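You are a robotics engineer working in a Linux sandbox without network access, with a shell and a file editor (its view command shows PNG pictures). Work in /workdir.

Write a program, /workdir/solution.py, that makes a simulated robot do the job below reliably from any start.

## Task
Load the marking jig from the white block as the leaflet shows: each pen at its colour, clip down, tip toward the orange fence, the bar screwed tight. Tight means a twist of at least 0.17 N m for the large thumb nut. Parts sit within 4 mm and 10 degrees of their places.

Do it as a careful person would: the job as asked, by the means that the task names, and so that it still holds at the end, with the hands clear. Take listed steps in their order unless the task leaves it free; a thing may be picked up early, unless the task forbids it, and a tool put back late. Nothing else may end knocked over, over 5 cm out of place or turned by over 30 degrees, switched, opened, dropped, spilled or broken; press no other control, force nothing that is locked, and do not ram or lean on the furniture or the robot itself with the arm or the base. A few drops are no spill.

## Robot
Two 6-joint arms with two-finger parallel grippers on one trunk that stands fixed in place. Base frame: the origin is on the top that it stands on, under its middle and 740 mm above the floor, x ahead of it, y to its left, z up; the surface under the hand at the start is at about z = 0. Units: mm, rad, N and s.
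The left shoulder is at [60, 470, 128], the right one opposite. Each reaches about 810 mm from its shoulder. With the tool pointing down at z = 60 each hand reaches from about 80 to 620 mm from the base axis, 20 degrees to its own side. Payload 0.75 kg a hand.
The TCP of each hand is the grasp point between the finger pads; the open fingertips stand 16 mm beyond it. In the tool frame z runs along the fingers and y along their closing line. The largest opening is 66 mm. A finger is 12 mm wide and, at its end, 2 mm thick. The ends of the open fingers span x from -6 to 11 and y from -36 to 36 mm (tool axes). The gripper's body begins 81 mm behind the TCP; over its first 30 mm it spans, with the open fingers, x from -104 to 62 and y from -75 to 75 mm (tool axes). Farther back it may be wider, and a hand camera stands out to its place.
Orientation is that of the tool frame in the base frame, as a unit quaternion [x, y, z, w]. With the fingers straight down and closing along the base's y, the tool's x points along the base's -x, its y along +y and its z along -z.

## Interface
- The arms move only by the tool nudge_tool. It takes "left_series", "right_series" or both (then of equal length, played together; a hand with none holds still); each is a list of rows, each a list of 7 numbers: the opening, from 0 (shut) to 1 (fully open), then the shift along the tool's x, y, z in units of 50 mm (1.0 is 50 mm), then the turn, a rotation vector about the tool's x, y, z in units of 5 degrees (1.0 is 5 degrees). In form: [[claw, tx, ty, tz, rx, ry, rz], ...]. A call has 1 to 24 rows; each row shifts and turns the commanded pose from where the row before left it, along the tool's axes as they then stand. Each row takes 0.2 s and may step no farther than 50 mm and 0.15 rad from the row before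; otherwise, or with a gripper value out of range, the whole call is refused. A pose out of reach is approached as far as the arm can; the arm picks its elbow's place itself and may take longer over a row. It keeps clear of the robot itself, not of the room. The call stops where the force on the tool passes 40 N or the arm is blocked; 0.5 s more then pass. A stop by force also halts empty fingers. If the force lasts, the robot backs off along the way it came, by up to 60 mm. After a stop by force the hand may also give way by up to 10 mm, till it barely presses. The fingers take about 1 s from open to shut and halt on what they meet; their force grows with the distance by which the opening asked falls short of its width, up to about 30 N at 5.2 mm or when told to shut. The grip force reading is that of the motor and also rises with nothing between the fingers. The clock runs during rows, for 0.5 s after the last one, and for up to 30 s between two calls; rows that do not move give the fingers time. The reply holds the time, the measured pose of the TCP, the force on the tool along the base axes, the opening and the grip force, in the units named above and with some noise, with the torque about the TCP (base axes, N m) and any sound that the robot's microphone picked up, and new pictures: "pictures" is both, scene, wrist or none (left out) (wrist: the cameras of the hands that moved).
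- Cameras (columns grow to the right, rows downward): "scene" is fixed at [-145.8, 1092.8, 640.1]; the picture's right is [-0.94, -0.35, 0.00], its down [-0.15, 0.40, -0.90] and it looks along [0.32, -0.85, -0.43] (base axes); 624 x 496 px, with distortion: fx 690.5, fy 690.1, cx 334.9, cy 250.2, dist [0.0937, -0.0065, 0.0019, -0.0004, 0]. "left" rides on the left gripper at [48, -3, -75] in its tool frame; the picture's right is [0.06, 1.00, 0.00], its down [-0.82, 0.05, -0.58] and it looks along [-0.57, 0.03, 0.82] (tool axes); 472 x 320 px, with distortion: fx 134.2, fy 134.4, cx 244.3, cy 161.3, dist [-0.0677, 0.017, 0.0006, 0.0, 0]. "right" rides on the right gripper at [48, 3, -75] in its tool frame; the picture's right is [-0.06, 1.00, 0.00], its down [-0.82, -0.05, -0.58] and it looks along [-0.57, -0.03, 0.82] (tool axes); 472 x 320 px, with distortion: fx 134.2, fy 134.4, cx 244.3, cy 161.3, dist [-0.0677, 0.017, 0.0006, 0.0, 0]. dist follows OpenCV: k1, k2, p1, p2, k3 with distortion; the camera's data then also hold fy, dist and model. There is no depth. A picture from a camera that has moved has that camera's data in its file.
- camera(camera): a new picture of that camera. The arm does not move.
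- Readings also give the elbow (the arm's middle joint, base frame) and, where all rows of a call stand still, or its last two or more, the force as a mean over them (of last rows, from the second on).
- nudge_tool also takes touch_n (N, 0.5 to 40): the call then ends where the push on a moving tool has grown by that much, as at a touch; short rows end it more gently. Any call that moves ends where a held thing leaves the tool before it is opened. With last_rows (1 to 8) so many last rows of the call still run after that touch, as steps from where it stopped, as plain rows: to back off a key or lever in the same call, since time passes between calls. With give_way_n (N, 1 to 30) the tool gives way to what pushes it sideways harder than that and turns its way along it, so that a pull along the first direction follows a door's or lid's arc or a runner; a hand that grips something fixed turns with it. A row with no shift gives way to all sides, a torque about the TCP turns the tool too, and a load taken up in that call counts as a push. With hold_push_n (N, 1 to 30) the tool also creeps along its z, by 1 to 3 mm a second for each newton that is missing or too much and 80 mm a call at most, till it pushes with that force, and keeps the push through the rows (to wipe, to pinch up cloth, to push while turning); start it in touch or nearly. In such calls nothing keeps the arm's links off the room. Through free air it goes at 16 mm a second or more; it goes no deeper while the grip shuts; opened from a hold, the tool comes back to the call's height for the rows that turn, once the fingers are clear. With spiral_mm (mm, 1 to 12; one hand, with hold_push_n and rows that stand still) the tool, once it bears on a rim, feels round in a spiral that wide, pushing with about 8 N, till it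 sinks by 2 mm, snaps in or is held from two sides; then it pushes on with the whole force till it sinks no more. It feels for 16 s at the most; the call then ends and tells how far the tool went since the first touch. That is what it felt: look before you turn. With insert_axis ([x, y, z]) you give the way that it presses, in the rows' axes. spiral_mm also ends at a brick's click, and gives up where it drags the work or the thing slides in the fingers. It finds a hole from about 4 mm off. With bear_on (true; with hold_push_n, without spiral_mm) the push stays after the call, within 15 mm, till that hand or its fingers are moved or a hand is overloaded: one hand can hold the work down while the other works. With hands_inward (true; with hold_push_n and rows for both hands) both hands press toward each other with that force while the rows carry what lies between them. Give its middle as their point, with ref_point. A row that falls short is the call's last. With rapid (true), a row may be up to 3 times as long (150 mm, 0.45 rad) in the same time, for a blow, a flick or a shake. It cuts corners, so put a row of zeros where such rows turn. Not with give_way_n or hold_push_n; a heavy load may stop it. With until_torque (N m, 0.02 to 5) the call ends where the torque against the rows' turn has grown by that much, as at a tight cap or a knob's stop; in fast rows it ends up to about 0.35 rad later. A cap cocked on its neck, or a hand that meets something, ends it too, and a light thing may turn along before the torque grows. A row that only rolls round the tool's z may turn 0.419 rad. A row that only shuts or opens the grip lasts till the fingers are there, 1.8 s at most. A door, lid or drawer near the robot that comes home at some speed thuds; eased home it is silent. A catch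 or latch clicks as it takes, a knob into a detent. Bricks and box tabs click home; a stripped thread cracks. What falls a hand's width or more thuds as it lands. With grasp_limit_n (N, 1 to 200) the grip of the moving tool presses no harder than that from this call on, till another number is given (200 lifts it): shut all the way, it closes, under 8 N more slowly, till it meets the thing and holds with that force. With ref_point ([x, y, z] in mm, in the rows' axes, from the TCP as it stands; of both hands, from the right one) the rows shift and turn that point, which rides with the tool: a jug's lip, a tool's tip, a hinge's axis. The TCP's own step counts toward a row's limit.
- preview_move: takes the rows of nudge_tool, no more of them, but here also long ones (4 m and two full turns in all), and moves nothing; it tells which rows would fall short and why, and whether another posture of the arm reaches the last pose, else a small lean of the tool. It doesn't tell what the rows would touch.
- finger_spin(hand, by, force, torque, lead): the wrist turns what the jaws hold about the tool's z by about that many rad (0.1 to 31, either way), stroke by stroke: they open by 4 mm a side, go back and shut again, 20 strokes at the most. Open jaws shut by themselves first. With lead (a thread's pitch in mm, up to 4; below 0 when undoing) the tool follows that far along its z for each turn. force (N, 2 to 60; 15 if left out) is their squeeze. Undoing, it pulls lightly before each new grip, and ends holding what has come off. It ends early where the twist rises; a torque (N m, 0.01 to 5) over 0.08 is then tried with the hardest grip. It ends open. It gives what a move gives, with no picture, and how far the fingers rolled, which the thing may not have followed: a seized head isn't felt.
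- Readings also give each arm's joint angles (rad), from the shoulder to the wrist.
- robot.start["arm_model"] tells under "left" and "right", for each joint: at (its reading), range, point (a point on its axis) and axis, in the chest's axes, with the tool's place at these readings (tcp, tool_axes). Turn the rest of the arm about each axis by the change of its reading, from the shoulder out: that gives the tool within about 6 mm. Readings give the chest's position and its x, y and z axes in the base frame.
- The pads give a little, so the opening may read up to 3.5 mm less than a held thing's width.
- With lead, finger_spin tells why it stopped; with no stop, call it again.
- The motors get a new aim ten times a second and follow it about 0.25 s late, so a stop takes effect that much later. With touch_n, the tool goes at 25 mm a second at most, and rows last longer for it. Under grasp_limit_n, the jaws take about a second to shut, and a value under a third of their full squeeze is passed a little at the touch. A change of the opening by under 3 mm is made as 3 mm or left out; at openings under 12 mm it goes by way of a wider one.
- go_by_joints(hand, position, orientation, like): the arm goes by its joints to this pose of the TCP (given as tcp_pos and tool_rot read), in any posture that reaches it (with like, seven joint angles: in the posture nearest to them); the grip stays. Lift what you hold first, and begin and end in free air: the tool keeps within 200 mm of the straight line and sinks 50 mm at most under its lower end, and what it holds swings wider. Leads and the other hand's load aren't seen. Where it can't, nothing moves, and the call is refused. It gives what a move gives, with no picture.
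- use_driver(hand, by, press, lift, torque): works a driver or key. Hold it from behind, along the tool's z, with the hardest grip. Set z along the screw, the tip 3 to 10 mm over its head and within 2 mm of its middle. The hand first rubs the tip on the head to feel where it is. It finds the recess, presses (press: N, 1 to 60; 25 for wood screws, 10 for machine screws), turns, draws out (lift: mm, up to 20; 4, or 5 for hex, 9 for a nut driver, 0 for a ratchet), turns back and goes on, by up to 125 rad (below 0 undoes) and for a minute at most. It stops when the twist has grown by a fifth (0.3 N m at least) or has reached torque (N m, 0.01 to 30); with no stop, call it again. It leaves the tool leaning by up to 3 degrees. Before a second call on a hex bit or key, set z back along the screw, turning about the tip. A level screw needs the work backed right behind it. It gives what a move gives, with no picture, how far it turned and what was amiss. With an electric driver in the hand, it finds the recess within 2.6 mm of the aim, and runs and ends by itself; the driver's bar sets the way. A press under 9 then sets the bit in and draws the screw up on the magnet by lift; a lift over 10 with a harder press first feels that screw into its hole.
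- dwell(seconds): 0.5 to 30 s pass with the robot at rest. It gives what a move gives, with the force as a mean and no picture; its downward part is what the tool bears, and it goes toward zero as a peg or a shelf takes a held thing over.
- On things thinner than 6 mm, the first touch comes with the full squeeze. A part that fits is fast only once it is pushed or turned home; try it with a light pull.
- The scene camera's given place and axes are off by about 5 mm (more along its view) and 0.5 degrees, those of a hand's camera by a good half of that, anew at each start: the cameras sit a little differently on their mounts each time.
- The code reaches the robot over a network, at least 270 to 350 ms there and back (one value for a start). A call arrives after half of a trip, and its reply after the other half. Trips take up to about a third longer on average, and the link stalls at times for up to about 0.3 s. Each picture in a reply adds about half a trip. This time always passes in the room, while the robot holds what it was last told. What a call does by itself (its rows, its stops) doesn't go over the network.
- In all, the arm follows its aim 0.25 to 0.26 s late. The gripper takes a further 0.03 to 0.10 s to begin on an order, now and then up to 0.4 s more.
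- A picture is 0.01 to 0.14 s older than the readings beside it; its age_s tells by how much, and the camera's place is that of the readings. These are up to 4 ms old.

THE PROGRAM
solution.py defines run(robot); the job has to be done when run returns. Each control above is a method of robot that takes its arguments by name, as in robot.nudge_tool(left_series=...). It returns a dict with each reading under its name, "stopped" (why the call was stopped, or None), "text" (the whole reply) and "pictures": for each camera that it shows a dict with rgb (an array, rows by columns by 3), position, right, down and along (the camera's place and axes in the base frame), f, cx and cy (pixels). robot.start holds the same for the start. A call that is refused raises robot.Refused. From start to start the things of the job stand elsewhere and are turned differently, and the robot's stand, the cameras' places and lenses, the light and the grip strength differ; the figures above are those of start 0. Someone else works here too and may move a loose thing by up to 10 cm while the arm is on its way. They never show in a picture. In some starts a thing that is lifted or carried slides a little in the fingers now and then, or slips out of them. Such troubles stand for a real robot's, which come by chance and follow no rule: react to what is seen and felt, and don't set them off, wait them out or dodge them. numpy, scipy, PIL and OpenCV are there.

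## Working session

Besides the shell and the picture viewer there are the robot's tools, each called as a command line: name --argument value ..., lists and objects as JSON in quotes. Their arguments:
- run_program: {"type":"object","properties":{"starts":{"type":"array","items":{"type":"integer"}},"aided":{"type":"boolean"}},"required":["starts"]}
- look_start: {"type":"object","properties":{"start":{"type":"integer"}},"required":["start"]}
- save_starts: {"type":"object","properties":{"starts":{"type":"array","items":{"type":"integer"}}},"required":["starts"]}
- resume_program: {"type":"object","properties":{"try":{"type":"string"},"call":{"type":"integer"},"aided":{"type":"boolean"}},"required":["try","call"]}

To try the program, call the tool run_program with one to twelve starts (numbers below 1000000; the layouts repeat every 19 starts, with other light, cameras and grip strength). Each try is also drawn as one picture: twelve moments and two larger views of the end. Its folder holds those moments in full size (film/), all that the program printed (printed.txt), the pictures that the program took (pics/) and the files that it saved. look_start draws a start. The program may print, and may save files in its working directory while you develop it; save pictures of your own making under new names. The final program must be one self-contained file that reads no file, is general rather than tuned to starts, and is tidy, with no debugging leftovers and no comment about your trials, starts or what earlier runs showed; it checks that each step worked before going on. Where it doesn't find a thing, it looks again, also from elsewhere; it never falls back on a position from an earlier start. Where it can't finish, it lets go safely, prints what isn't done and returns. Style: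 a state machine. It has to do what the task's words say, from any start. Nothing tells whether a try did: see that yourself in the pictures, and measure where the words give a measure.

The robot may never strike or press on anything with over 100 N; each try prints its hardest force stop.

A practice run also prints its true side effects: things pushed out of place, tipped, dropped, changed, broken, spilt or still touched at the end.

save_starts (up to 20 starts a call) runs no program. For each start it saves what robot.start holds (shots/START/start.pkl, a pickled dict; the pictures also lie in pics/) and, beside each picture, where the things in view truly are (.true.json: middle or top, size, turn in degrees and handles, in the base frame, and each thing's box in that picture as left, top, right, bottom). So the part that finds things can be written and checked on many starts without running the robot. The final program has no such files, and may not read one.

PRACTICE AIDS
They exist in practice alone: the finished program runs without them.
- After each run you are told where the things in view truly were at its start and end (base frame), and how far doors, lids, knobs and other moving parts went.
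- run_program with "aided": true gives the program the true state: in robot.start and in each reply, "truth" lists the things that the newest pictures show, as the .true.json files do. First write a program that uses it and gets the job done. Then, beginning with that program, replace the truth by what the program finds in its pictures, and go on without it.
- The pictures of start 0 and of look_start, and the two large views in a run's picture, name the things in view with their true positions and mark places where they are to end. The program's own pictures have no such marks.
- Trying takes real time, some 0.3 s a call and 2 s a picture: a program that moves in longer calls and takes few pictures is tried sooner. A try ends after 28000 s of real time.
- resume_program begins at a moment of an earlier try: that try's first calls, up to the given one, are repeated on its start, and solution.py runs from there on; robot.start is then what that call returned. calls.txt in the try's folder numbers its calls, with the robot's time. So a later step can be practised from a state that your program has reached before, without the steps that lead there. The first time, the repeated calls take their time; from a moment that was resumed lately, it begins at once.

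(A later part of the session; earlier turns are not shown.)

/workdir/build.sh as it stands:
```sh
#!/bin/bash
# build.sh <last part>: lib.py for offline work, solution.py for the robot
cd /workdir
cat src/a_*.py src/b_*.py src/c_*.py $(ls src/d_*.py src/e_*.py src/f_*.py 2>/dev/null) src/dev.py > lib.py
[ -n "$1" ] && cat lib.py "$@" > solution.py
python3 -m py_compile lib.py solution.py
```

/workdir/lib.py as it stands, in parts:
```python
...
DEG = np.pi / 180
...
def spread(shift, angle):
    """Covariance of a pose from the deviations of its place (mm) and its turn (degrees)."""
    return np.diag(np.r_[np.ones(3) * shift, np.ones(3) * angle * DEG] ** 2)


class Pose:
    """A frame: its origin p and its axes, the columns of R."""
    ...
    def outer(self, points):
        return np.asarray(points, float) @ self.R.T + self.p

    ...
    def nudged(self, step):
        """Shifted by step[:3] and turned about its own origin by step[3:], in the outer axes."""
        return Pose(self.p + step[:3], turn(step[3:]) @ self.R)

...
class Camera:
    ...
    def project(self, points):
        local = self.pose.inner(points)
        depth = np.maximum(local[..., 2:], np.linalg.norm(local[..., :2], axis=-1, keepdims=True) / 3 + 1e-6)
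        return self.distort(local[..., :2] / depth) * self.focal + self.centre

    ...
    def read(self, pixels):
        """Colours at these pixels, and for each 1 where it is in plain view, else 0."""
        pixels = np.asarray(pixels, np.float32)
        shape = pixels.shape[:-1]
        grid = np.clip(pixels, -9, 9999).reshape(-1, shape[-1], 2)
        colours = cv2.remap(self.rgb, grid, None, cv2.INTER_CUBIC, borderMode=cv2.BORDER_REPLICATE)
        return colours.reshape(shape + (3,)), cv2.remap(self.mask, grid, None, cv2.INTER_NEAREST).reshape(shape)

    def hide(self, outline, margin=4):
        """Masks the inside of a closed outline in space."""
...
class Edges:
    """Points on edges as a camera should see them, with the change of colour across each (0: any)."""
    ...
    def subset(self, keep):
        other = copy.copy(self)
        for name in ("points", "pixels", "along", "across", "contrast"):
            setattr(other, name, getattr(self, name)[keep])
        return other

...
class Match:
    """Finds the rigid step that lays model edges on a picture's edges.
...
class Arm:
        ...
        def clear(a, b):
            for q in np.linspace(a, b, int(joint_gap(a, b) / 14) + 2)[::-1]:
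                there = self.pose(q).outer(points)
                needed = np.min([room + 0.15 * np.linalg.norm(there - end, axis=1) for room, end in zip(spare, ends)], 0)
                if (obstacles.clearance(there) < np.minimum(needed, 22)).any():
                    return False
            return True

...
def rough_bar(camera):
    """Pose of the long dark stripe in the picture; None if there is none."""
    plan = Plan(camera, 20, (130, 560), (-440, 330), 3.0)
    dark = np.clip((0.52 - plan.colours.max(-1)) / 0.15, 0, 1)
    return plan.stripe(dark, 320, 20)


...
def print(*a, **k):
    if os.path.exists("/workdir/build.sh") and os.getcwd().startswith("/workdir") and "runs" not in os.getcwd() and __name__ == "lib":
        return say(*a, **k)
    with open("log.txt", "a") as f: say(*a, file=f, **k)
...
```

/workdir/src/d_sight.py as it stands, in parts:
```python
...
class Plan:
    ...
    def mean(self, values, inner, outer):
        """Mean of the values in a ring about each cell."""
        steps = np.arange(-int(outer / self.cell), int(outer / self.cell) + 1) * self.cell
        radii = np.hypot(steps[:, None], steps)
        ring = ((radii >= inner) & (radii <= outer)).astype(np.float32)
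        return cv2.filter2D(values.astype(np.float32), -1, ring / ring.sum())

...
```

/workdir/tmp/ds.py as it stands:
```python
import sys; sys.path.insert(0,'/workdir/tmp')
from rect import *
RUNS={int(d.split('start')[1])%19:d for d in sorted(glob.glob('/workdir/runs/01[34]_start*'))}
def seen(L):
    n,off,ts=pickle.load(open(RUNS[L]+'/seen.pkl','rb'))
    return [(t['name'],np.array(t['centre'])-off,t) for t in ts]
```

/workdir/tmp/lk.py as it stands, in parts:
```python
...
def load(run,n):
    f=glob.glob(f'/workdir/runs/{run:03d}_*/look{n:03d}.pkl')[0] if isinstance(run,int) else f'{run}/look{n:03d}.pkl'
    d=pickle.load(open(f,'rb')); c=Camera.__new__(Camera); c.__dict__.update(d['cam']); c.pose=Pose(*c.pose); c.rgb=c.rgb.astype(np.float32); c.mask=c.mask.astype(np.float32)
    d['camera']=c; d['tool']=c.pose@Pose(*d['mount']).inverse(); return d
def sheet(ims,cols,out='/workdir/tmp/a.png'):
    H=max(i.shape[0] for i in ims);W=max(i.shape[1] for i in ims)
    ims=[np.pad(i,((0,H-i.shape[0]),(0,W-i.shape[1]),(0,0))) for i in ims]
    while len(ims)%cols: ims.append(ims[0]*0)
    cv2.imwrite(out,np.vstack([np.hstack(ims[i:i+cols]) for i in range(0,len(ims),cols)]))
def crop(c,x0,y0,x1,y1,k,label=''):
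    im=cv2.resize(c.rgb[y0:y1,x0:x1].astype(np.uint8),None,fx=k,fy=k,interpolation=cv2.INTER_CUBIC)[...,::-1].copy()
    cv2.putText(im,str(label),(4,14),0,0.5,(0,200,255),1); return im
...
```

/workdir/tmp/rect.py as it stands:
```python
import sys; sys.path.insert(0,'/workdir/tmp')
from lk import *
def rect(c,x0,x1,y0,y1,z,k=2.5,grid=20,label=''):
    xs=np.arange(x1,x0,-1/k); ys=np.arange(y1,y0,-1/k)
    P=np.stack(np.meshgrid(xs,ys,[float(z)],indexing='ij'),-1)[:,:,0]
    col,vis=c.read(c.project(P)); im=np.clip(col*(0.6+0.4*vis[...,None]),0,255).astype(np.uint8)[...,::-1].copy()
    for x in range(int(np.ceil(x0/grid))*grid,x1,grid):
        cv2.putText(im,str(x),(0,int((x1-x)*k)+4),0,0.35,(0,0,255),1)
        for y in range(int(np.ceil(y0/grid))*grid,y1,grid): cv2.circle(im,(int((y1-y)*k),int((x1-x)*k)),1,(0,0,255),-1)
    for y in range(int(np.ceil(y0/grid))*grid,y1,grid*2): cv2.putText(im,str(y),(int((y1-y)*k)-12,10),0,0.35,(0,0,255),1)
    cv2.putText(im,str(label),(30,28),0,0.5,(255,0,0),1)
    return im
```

```bash
cd /workdir; awk '/^def nuts/,0' runs/009_start18/solution.py | tail -48; cut -c1-210 runs/009_start18/printed.txt | tail -40; sed -n '/^def run/,$p' runs/009_start18/solution.py | tail -5
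```

```text
shut 111.6 [347.5, -149.3, 66.5] q6 -2.787 w 24.3 8.5 F [1.0, 1.5, 3.1] T [-0.08, 0.14, 0.01] None  
roll 115.7 [348.5, -148.8, 66.0] q6 2.784 w 24.3 8.7 F [2.3, 2.7, 1.0] T [0.11, -0.12, 0.07] None [([347.0, -147.0, 59.0], 98.0, 0, [51.0, 66.0])] 
open 117.5 [347.9, -149.6, 65.9] q6 2.798 w 36.3 0.1 F [0.1, 0.6, 0.1] T [0.09, -0.06, 0.01] None  
back 121.2 [348.2, -150.0, 65.6] q6 -2.786 w 36.3 0.1 F [-1.2, -1.8, 0.6] T [0.09, -0.03, -0.01] None  
shut 123.0 [347.4, -149.3, 65.6] q6 -2.801 w 24.3 8.3 F [-4.0, -2.0, -0.1] T [0.17, 0.01, -0.02] None  
roll 126.9 [348.4, -149.3, 65.4] q6 2.786 w 23.7 9.1 F [0.5, 0.7, 1.7] T [0.12, -0.07, 0.03] None [([347.0, -147.0, 58.0], 147.0, 0, [50.0, 65.0])] 
open 128.8 [348.2, -150.0, 65.3] q6 2.794 w 35.7 0.1 F [-1.4, -1.7, 0.2] T [0.18, -0.1, -0.01] None  
back 132.4 [348.1, -149.9, 65.2] q6 -2.786 w 35.7 0.0 F [0.9, 2.1, 1.5] T [-0.17, 0.1, 0.04] None  
shut 134.3 [347.1, -149.3, 65.1] q6 -2.794 w 24.3 7.9 F [1.8, 2.9, 2.6] T [-0.12, 0.12, 0.01] None  
roll 138.4 [348.4, -149.0, 65.1] q6 2.786 w 23.7 9.0 F [1.3, 1.5, 1.8] T [0.03, -0.03, 0.02] None [([347.0, -147.0, 57.0], -154.0, 0, [50.0, 65.0])] 
open 140.2 [347.9, -150.4, 65.1] q6 2.794 w 35.7 0.0 F [-0.1, -2.0, -1.0] T [0.22, -0.1, 0.03] None  
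back 143.9 [348.0, -150.0, 65.1] q6 -2.782 w 35.7 0.1 F [1.4, 2.1, 0.7] T [-0.13, 0.09, 0.02] None  
shut 145.8 [347.6, -149.1, 65.1] q6 -2.791 w 24.3 8.3 F [2.0, 3.2, 3.5] T [-0.18, 0.13, 0.0] None  
roll 149.5 [348.5, -148.8, 65.1] q6 2.78 w 24.3 8.4 F [3.5, 3.4, 0.9] T [-0.09, 0.16, 0.02] None [([347.0, -147.0, 56.0], -113.0, 0, [49.0, 64.0])] 
open 151.4 [348.4, -149.4, 65.0] q6 2.798 w 36.3 0.1 F [-2.0, -2.5, -0.8] T [0.19, -0.1, 0.01] None  
back 155.0 [348.2, -149.9, 64.7] q6 -2.787 w 36.3 0.1 F [0.3, -0.5, -0.7] T [0.11, -0.06, -0.03] None  
shut 157.1 [347.3, -149.2, 64.7] q6 -2.798 w 24.3 9.2 F [2.3, 4.9, 5.8] T [-0.16, 0.09, -0.03] None  
roll 161.2 [348.3, -149.1, 64.9] q6 2.78 w 24.0 7.3 F [-0.2, 1.2, 0.9] T [0.11, -0.15, 0.05] None [([347.0, -147.0, 55.0], -63.0, 0, [48.0, 63.0])] 
open 163.2 [347.5, -150.6, 64.8] q6 2.796 w 36.0 0.0 F [1.8, 3.2, 1.2] T [-0.15, 0.12, 0.01] None  
back 166.9 [348.4, -150.6, 64.8] q6 -2.787 w 36.0 0.1 F [0.9, 2.6, 1.6] T [-0.14, 0.05, 0.02] None  
shut 168.9 [347.1, -149.2, 64.4] q6 -2.798 w 24.3 8.8 F [1.2, 3.9, 3.1] T [-0.15, 0.11, 0.01] None  
roll 173.6 [340.7, -140.4, 64.8] q6 1.676 w 19.8 6.4 F [-3.1, 0.6, 1.6] T [0.14, -0.11, 0.0] stopped in row 12 (right hand): the torque grew by the amount asked; the commanded pose is now the measured one [([34
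open 175.5 [341.1, -141.9, 64.7] q6 1.663 w 36.3 0.1 F [-0.4, 0.7, -0.1] T [0.02, 0.04, -0.01] None  
back 177.5 [343.1, -145.4, 63.7] q6 -0.49 w 36.6 0.0 F [0.4, 0.1, 0.7] T [-0.16, 0.1, 0.01] None  
shut 178.8 [348.7, -147.9, 64.4] q6 -0.501 w 23.4 33.4 F [2.5, -5.3, -0.5] T [0.24, -0.15, 0.06] None  
tight 0.1 180.6 [348.8, -147.9, 64.4] q6 -0.407 w 23.4 32.7 F [-3.5, -3.5, 0.5] T [0.14, -0.21, -0.12] stopped in row 3 (right hand): the torque grew by the amount asked; the commanded pose is now the measured 
open 182.8 [348.8, -147.8, 64.5] q6 -0.408 w 36.3 0.1 F [-2.0, -3.2, 0.0] T [0.17, -0.13, 0.02] None  
back 183.8 [349.0, -147.8, 64.6] q6 -0.501 w 36.3 0.1 F [-0.8, -0.3, 0.4] T [0.03, 0.03, -0.01] None  
shut 185.3 [348.7, -147.6, 64.7] q6 -0.504 w 23.4 33.4 F [0.5, -0.2, 0.8] T [0.05, 0.21, -0.07] None  
tight 0.15 186.7 [348.7, -148.2, 64.7] q6 -0.452 w 23.1 32.5 F [-3.0, -3.3, 0.2] T [0.15, -0.13, -0.25] stopped in row 3 (right hand): the torque grew by the amount asked; the commanded pose is now the measured
open 188.9 [348.7, -148.2, 64.9] q6 -0.459 w 36.3 0.0 F [-2.6, -3.6, -0.8] T [0.12, -0.13, 0.03] None  
back 190.2 [348.8, -147.8, 65.0] q6 -0.51 w 36.3 0.0 F [-1.6, -3.2, -0.5] T [0.06, -0.02, -0.08] None  
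shut 191.5 [348.7, -147.7, 65.1] q6 -0.515 w 23.4 32.8 F [-3.9, -3.7, -0.5] T [0.18, -0.32, -0.03] None  
tight 0.2 193.2 [348.7, -148.1, 65.1] q6 -0.422 w 23.1 33.2 F [-0.5, -1.8, 0.1] T [0.25, -0.1, -0.08] stopped in row 3 (right hand): the torque grew by the amount asked; the commanded pose is now the measured o
open 195.0 [348.7, -148.1, 65.2] q6 -0.428 w 36.3 0.1 F [-2.6, -2.5, -1.1] T [0.16, -0.09, -0.07] None  
back 196.2 [348.9, -148.2, 65.4] q6 -0.497 w 36.3 0.0 F [-0.6, -1.1, -0.2] T [0.05, 0.01, -0.04] None  
shut 197.6 [348.6, -148.0, 65.4] q6 -0.501 w 23.4 33.0 F [-2.6, -2.8, -0.1] T [0.14, 0.03, -0.05] None  
tight 0.3 200.0 [348.6, -148.3, 65.3] q6 -0.328 w 23.1 32.7 F [-0.3, -0.8, -0.3] T [0.14, -0.17, -0.18] stopped in row 5 (right hand): the torque grew by the amount asked; the commanded pose is now the measured
open 201.8 [348.7, -148.3, 65.4] q6 -0.335 w 36.3 0.1 F [-1.1, -2.8, -1.2] T [0.11, -0.05, -0.04] None  
up 202.9 [348.0, -148.8, 96.1] q6 -0.335 w 36.3 0.1 F [0.1, -1.4, -3.7] T [0.12, -0.09, -0.03] None [([347.0, -147.0, 55.0], 87.0, 0, [47.0, 62.0])] 
        r=tr('back',roll(36/66,-0.5-r['right_joint angles'][6]),False)
        r=tr('shut',hold(0,grasp_limit_n=200),False)
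        r=tr(f'tight {tq}',roll(0,1.2,0.05,until_torque=tq))
    r=tr('open',hold(36/66),False)
    r=tr('up',hold(36/66,-45))
```

```bash
cd /workdir; tail -32 runs/009_start18/solution.py | cut -c1-220; tail -12 runs/009_start18/calls.txt | cut -c1-200; cat shots/0/*/*.true.json 2>/dev/null | head -c 900; ls shots/0 shots/0/pics
```

```text
import numpy as np
def run(robot):
    D=np.radians(5)
    def tr(tag,r,look=True):
        t=''
        if look:
            c=robot.camera(camera='right'); t=[(x['centre'],x['yaw'],x['tilt'],x['foot_top_z']) for x in c['truth'] if x['name']=='large thumb nut' and x['centre'][2]>30]
        print(tag,r['t'],r['right_tcp_pos'],'q6',r['right_joint angles'][6],'w',r['right_gripper_width'],r['right_grasp_force'],'F',r['right_ft_force'],'T',r['right_torque'],r['stopped'],t, r['text'].split('chest axes')[
        return r
    def roll(claw,angle,step=0.4,**k):
        n=int(np.ceil(abs(angle)/step))
        return robot.nudge_tool(right_series=[[claw,0,0,0,0,0,angle/n/D]]*n,**k)
    def hold(claw,dz=0,**k): return robot.nudge_tool(right_series=[[claw,0,0,dz/50,0,0,0]]*1,**k)
    r=tr('start',robot.start)
    for k in range(12):
        r=tr('roll',roll(0,2.8-r['right_joint angles'][6],until_torque=0.12))
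        if r['stopped']: break
        r=tr('open',hold(36/66),False)
        r=tr('back',roll(36/66,-2.8-r['right_joint angles'][6]),False)
        r=tr('shut',hold(0,grasp_limit_n=10),False)
    for tq in (0.1,0.15,0.2,0.3):
        r=tr('open',hold(36/66),False)
        r=tr('back',roll(36/66,-0.5-r['right_joint angles'][6]),False)
        r=tr('shut',hold(0,grasp_limit_n=200),False)
        r=tr(f'tight {tq}',roll(0,1.2,0.05,until_torque=tq))
    r=tr('open',hold(36/66),False)
    r=tr('up',hold(36/66,-45))
98 190.2 s nudge_tool
99 191.5 s nudge_tool
100 193.2 s nudge_tool
101 193.6 s camera
102 195.0 s nudge_tool
103 196.2 s nudge_tool
104 197.6 s nudge_tool
105 200.0 s nudge_tool
106 200.4 s camera
107 201.8 s nudge_tool
108 202.9 s nudge_tool
109 203.3 s camera
{"time_s": 0.0, "things": [{"name": "thick pen", "centre": [251.0, 281.0, 76.0], "size": [16.0, 12.0, 140.0], "yaw": 8.0, "tilt": 0, "foot_top_z": [6.0, 146.0], "box": [176, 48, 199, 61]}, {"name": "thick pen", "centre": [209.0, 330.0, 76.0], "size": [16.0, 12.0, 140.0], "yaw": -14.0, "tilt": 0, "foot_top_z": [6.0, 146.0], "box": [202, 21, 219, 40]}, {"name": "thick pen", "centre": [335.0, 280.0, 76.0], "size": [16.0, 12.0, 140.0], "yaw": 20.0, "tilt": 0, "foot_top_z": [6.0, 146.0], "box": [183, 93, 201, 105]}, {"name": "thick pen", "centre": [335.0, 329.0, 76.0], "size": [16.0, 12.0, 140.0], "yaw": 0.0, "tilt": 0, "foot_top_z": [6.0, 146.0], "box": [206, 94, 218, 108]}, {"name": "thick pen", "centre": [209.0, 281.0, 76.0], "size": [16.0, 12.0, 140.0], "yaw": -6.0, "tilt": 0, "foot_top_z": [6.0, 146.0], "box": [171, 17, 197, 38]}, {"name": "thick pen", "centre": [251.0, 329.0, 76.0], "sishots/0:
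pics
start.pkl

shots/0/pics:
000_left.json
000_left.png
000_left.true.json
000_right.json
000_right.png
000_right.true.json
000_scene.json
000_scene.png
000_scene.true.json
```

```bash
cd /workdir; python3 - <<'E'
import sys; sys.path.insert(0,'/workdir/tmp')
from ds import *
import json
for L in range(19):
    n,off,ts=pickle.load(open(RUNS[L]+'/seen.pkl','rb'))
    lf=None
    for f in glob.glob(f'shots/{L}/pics/*.true.json'):
        for t in json.load(open(f))['things']:
            if t['name']=='leaflet': lf=t
    if lf is None:
        for k in range(1,12):
            try: d=load(RUNS[L],k)
            except Exception: continue
            for t in d['truth'] or []:
                if t['name']=='leaflet': lf=t
    print(L,off[:2],None if lf is None else ((np.array(lf['centre'])-off).astype(int),lf['size'],lf['yaw'],lf['tilt']),[ (n[:5],c.astype(int).tolist(),t['yaw'],t['tilt']) if n[0]=='c' else c.astype(int).tolist() for n,c,t in seen(L)])
sheet([crop(load(RUNS[L],k)['camera'],0,0,472,320,1.2,(L,k)) for L,k in ((0,1),(0,6),(0,8),(7,1),(7,6),(7,8))],3)
E
```

```text
0 [-50.  50.] (array([609,  25, 133]), [420.0, 193.0, 265.0], -85.0, 0) [('clamp', [453, -5, 22], -90.0, 0), [445, -254, 8], [205, -261, 8]]
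1 [ 0. -0.] (array([586,  13, 133]), [420.0, 193.0, 265.0], -91.0, 0) [('clamp', [460, 0, 22], -90.0, 0), [417, -150, 8], [230, -281, 8]]
2 [  0. 100.] (array([613,  58, 133]), [420.0, 193.0, 265.0], -86.0, 0) [('clamp', [460, 0, 22], -90.0, 0), [194, -14, 8], [94, -158, 8]]
3 [ 0. -0.] (array([596,  66, 133]), [420.0, 193.0, 265.0], -93.0, 0) [('clamp', [460, 0, 22], -90.0, 0), [310, -217, 16], [111, -116, 8]]
4 [ -0. 100.] (array([598, 132, 133]), [420.0, 193.0, 265.0], -91.0, 0) [('clamp', [453, -139, 20], -89.0, 5), [208, -256, 8], [239, -307, 8]]
5 [-50.  50.] (array([587,  -2, 133]), [420.0, 193.0, 265.0], -88.0, 0) [('clamp', [425, 17, 20], -81.0, 1), [452, -192, 8], [157, 31, 8]]
6 [-0. -0.] (array([609,  71, 133]), [420.0, 193.0, 265.0], -85.0, 0) [('clamp', [467, -4, 22], -89.0, 0), [152, -278, 8], [241, -184, 8]]
7 [-0. -0.] (array([598,  55, 133]), [420.0, 193.0, 265.0], -92.0, 0) [('clamp', [448, -37, 22], -84.0, 0), [167, -69, 8], [201, -178, 8]]
8 [-50.  -0.] (array([600,  23, 133]), [420.0, 193.0, 265.0], -88.0, 0) [('clamp', [428, 17, 15], 95.0, 3), [405, -283, 8], [234, -273, 8]]
9 [0. 0.] (array([588, -17, 133]), [420.0, 193.0, 265.0], -91.0, 0) [('clamp', [460, 0, 22], -90.0, 0), [120, -136, 8], [135, -292, 8]]
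10 [ 0. 50.] (array([619,  30, 133]), [420.0, 193.0, 265.0], -90.0, 0) [('clamp', [495, -114, 6], 90.0, 0), [107, 43, 8], [420, 50, 8]]
11 [ 0. -0.] (array([615, 104, 133]), [420.0, 193.0, 265.0], -91.0, 0) [('clamp', [460, 0, 22], -90.0, 0), [166, 106, 8], [411, -169, 8]]
12 [-50.   0.] (array([619,  30, 133]), [420.0, 193.0, 265.0], -90.0, 0) [('clamp', [479, -112, 22], -91.0, 0), [65, -86, 8], [154, 39, 8]]
13 [0. 0.] (array([606, -22, 133]), [420.0, 193.0, 265.0], -88.0, 0) [('clamp', [460, 0, 22], -90.0, 0), [449, -262, 8], [91, -237, 8]]
14 [-0.  0.] (array([609,   6, 133]), [420.0, 193.0, 265.0], -86.0, 0) [('clamp', [460, 0, 22], -90.0, 0), [178, -192, 8], [247, -297, 8]]
15 [0. 0.] (array([618,  22, 133]), [420.0, 193.0, 265.0], -92.0, 0) [('clamp', [448, 48, 22], -96.0, 0), [191, -94, 8], [116, -291, 8]]
16 [ 0. -0.] (array([611,  35, 133]), [420.0, 193.0, 265.0], -91.0, 0) [('clamp', [441, -26, 15], -104.0, 3), [308, -294, 8], [136, -274, 8]]
17 [-0. -0.] (array([605,  75, 133]), [420.0, 193.0, 265.0], -95.0, 0) [('clamp', [460, 0, 22], -90.0, 0), [421, -193, 8], [335, -181, 13]]
18 [-0.  0.] (array([588,  26, 133]), [420.0, 193.0, 265.0], -90.0, 0) [('clamp', [460, 0, 22], -90.0, 0), [157, -77, 8], [191, -202, 8]]
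```

View /workdir/tmp/a.png

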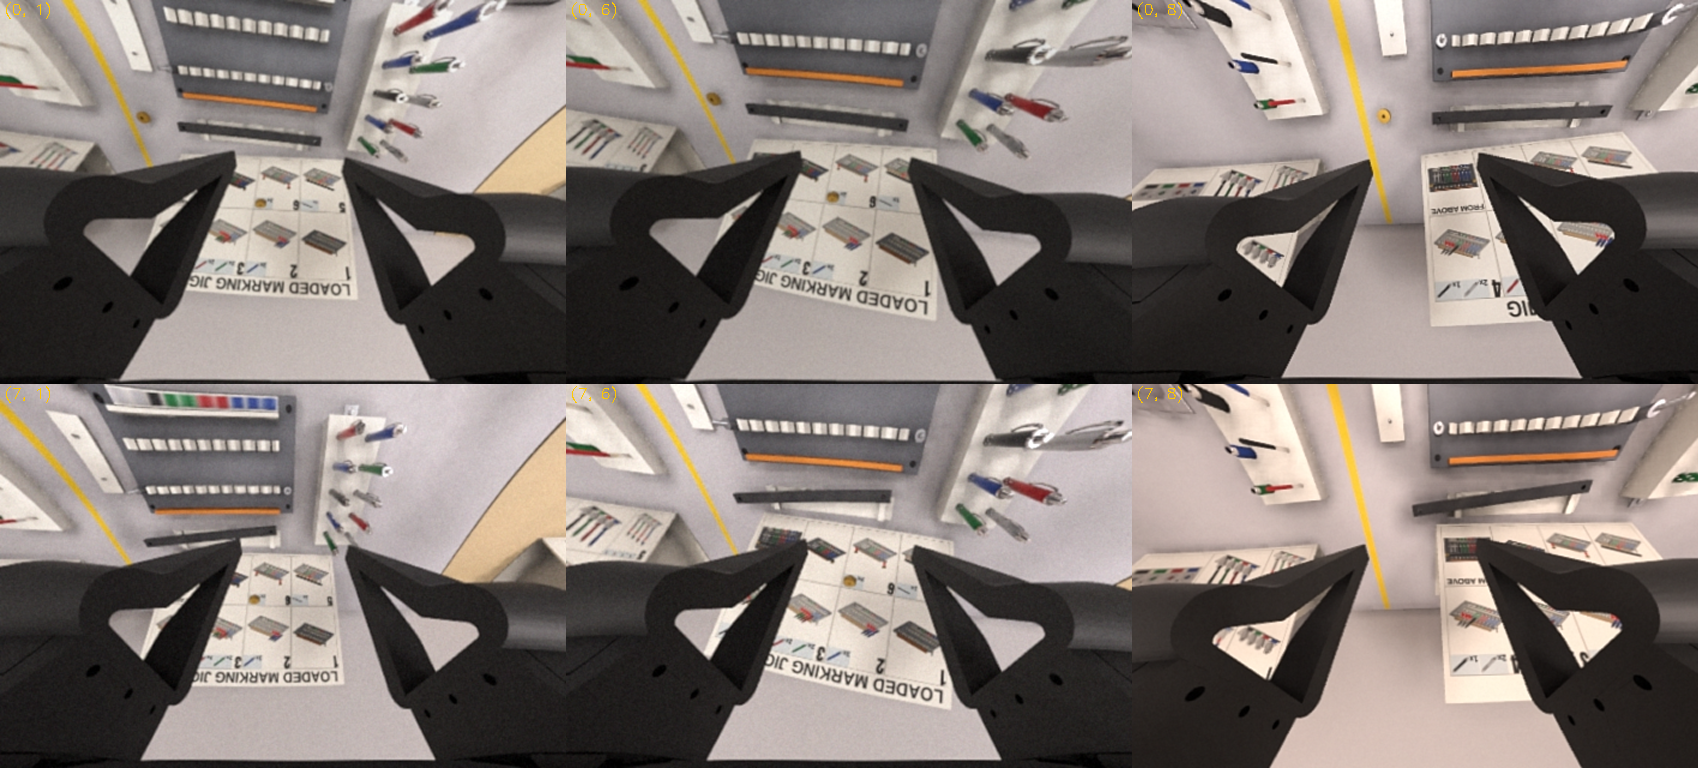

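```bash
cd /workdir; cat >> src/d_sight.py <<'E'


def locate_easel(camera):
    """Pose of the leaflet's easel, by the outline of the bright sheet; None if that is not clear."""
    corners = np.array([(0, -210, 1), (0, 210, 1), (193, 210, 265), (193, -210, 265), (0, -210, 1)])
    points = np.vstack([np.linspace(a, b, 42)[1:-1] for a, b in zip(corners, corners[1:])])
    directions = np.repeat(np.diff(corners, axis=0), 40, 0)

    def fit(start):
        def view(step, _):
            pose = start.nudged(step)
            edges = Edges(camera, pose.outer(points), directions @ pose.R.T)
            inward = camera.project(pose.outer(0.99 * points + 0.01 * points.mean(0))) - edges.pixels
            edges.contrast = np.sign((inward * edges.across).sum(1))[:, None] * np.array([1, 0.8, -0.3])
            return edges.subset(camera.read(edges.pixels)[1] > 0), pose.p

        match = Match(view, spread((14, 30, 1), (0.3, 0.5, 3)), 30)
        return start.nudged(match.step), match

    pose, match = max((fit(Pose((505, y, 0))) for y in (-20, 20, 60, 100, 140)), key=lambda found: found[1].good)
    return pose, match
E
./build.sh; python3 - <<'E'
import sys; sys.path.insert(0,'/workdir/tmp')
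from ds import *
T={0:(609,25,5),1:(586,13,-1),2:(613,58,4),3:(596,66,-3),4:(598,132,-1),5:(587,-2,2),6:(609,71,5),7:(598,55,-2),8:(600,23,2),9:(588,-17,-1),10:(619,30,0),11:(615,104,-1),12:(619,30,0),13:(606,-22,2),14:(609,6,4),15:(618,22,-2),16:(611,35,-1),17:(605,75,-5),18:(588,26,0)}
for L in range(19):
    line=str(L)
    for k in (1,6,8):
        p,m=locate_easel(load(RUNS[L],k)['camera'])
        c=p.outer((96.5,0,0)); line+=f' | {(c[:2]-T[L][:2]).round()} {np.arctan2(p.R[1,0],p.R[0,0])/DEG-T[L][2]:.1f} n{m.count} g{m.good:.2f}'
    print(line)
E
```

```text
0 | [-40.   6.] -5.0 n94 g0.55 | [-40.  32.] -5.2 n89 g0.74 | [ 1. -1.] -0.3 n103 g0.78
1 | [-7.  2.] 1.9 n86 g0.64 | [ 5. 93.] -0.3 n89 g0.73 | [ 0. -0.] -0.2 n107 g0.74
2 | [-36. 111.] -3.3 n88 g0.77 | [-36.  22.] -4.3 n90 g0.72 | [-38.  -9.] -4.1 n111 g0.50
3 | [ 6. 21.] 0.4 n88 g0.78 | [4. 5.] 0.4 n90 g0.87 | [2. 5.] 0.6 n106 g0.58
4 | [-24. -10.] 1.2 n66 g0.73 | [ 2. -7.] -0.2 n83 g0.89 | [ 2. 15.] -0.4 n74 g0.70
5 | [2. 5.] 0.3 n114 g0.47 | [0. 4.] 0.2 n59 g0.75 | [-0. -2.] 0.1 n111 g0.59
6 | [-23.  -2.] 1.2 n95 g0.63 | [-27.  15.] -4.5 n88 g0.74 | [0. 3.] 0.7 n111 g0.59
7 | [ 5. 12.] 0.2 n95 g0.68 | [ 4. 54.] 0.4 n84 g0.86 | [ 0. -0.] 0.3 n99 g0.82
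8 | [2. 3.] 0.1 n107 g0.58 | [ -1. 104.] 0.2 n87 g0.80 | [ 1. -1.] 0.1 n108 g0.69
9 | [-4.  2.] 2.6 n88 g0.82 | [-12. 101.] 1.0 n91 g0.65 | [-11.   1.] 1.0 n118 g0.79
10 | [  4. 102.] -0.0 n83 g0.73 | [  3. 106.] -0.0 n82 g0.80 | [2. 5.] 0.5 n109 g0.74
11 | [-36.  -3.] 1.1 n85 g0.69 | [-39.  16.] 0.9 n88 g0.68 | [-43.  -4.] 1.1 n95 g0.65
12 | [-24.  -1.] 3.2 n113 g0.58 | [ 3. -1.] -0.1 n95 g0.80 | [ 0. -1.] 0.1 n93 g0.81
13 | [-26.  -1.] -2.0 n92 g0.71 | [-30.  -1.] -2.2 n109 g0.63 | [-29.  -2.] -2.1 n117 g0.75
14 | [-23.  -2.] 0.9 n79 g0.85 | [-33. -11.] -4.3 n105 g0.68 | [-37.  -0.] -4.1 n111 g0.73
15 | [-54.  -5.] -3.4 n109 g0.55 | [-53.  43.] -3.6 n96 g0.74 | [0. 0.] -0.2 n87 g0.89
16 | [-29.  -2.] 2.9 n87 g0.77 | [3. 2.] -0.5 n90 g0.81 | [0. 0.] -0.4 n106 g0.75
17 | [-25.  -4.] 5.0 n90 g0.69 | [-28.   7.] 5.1 n90 g0.74 | [1. 2.] -0.1 n86 g0.80
18 | [4. 6.] -0.4 n90 g0.69 | [3. 2.] -0.2 n95 g0.82 | [ 1. -1.] 0.0 n107 g0.70
```

```bash
cd /workdir; python3 - <<'E'
import sys; sys.path.insert(0,'/workdir/tmp')
from ds import *
T={0:(609,25,5),1:(586,13,-1),2:(613,58,4),3:(596,66,-3),4:(598,132,-1),5:(587,-2,2),6:(609,71,5),7:(598,55,-2),8:(600,23,2),9:(588,-17,-1),10:(619,30,0),11:(615,104,-1),12:(619,30,0),13:(606,-22,2),14:(609,6,4),15:(618,22,-2),16:(611,35,-1),17:(605,75,-5),18:(588,26,0)}
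for L in range(19):
    line=str(L)
    for k in (1,6,8):
        c=load(RUNS[L],k)['camera']
        c.hide([(300,-140,16),(478,-140,16),(478,140,16),(300,140,16)],1)
        c.hide([(300,205,48),(456,205,48),(456,305,48),(300,305,48)],1)
        b=rough_bar(load(RUNS[L],k)['camera'])[1]
        c.hide(b.outer([(-10,-160,5),(10,-160,5),(10,160,5),(-10,160,5)]),2)
        p,m=locate_easel(c)
        c=p.outer((96.5,0,0)); line+=f' | {(c[:2]-T[L][:2]).round()} {np.arctan2(p.R[1,0],p.R[0,0])/DEG-T[L][2]:.1f} n{m.count} g{m.good:.2f}'
    print(line)
E
```

```text
0 | [ 2. 22.] -0.7 n78 g0.85 | [ 3. -4.] -0.5 n93 g0.85 | [ 1. -1.] -0.3 n102 g0.79
1 | [5. 4.] 1.5 n83 g0.66 | [3. 3.] -0.3 n98 g0.76 | [ 0. -0.] -0.1 n107 g0.74
2 | [ 4. 21.] -0.0 n78 g0.86 | [  4. -10.] -0.0 n84 g0.94 | [2. 6.] 0.4 n110 g0.61
3 | [ 6. 21.] 0.4 n88 g0.78 | [4. 6.] 0.4 n90 g0.87 | [2. 5.] 0.6 n106 g0.58
4 | [-37.  -2.] 0.1 n44 g0.89 | [ 2. -7.] -0.2 n83 g0.89 | [ 2. 17.] -0.5 n70 g0.69
5 | [2. 5.] 0.3 n109 g0.47 | [0. 4.] 0.2 n57 g0.74 | [-0. -2.] 0.1 n110 g0.59
6 | [4. 8.] -0.3 n101 g0.71 | [ 3. -9.] -0.5 n83 g0.98 | [2. 6.] 0.1 n112 g0.63
7 | [-32.  -5.] 4.4 n72 g0.81 | [3. 5.] 0.4 n91 g0.88 | [ 0. -0.] 0.3 n99 g0.82
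8 | [2. 3.] 0.1 n107 g0.58 | [ 3. -1.] 0.1 n94 g0.81 | [ 1. -1.] 0.0 n108 g0.70
9 | [-21.   1.] 2.6 n71 g0.83 | [ 3. 10.] -0.0 n105 g0.73 | [3. 0.] 0.4 n117 g0.85
10 | [-36.  -8.] 4.5 n77 g0.79 | [  3. 106.] -0.0 n82 g0.80 | [2. 5.] 0.5 n109 g0.74
11 | [ 6. 21.] -0.3 n92 g0.76 | [ 3. -9.] -0.3 n83 g0.96 | [1. 4.] -0.1 n95 g0.63
12 | [-22.  -1.] 3.9 n96 g0.58 | [  3. 105.] -0.1 n82 g0.80 | [ 0. -2.] 0.1 n89 g0.84
13 | [5. 2.] -0.4 n78 g0.87 | [-0. 92.] -0.5 n84 g0.73 | [ 2. -0.] -0.0 n115 g0.83
14 | [-37.  -5.] 1.2 n71 g0.82 | [ 3. 13.] -0.5 n98 g0.81 | [ 1. -1.] -0.3 n109 g0.75
15 | [-17.   1.] 3.7 n92 g0.64 | [  7. 106.] -0.2 n71 g0.82 | [0. 0.] -0.2 n87 g0.87
16 | [-34.  -3.] 2.9 n72 g0.86 | [ 4. 52.] -0.4 n78 g0.86 | [0. 0.] -0.4 n106 g0.75
17 | [-36.  -6.] 4.5 n70 g0.77 | [ 7. 42.] -0.0 n81 g0.90 | [1. 2.] -0.1 n86 g0.80
18 | [4. 6.] -0.4 n90 g0.69 | [3. 2.] -0.2 n95 g0.82 | [ 1. -1.] 0.0 n107 g0.70
```

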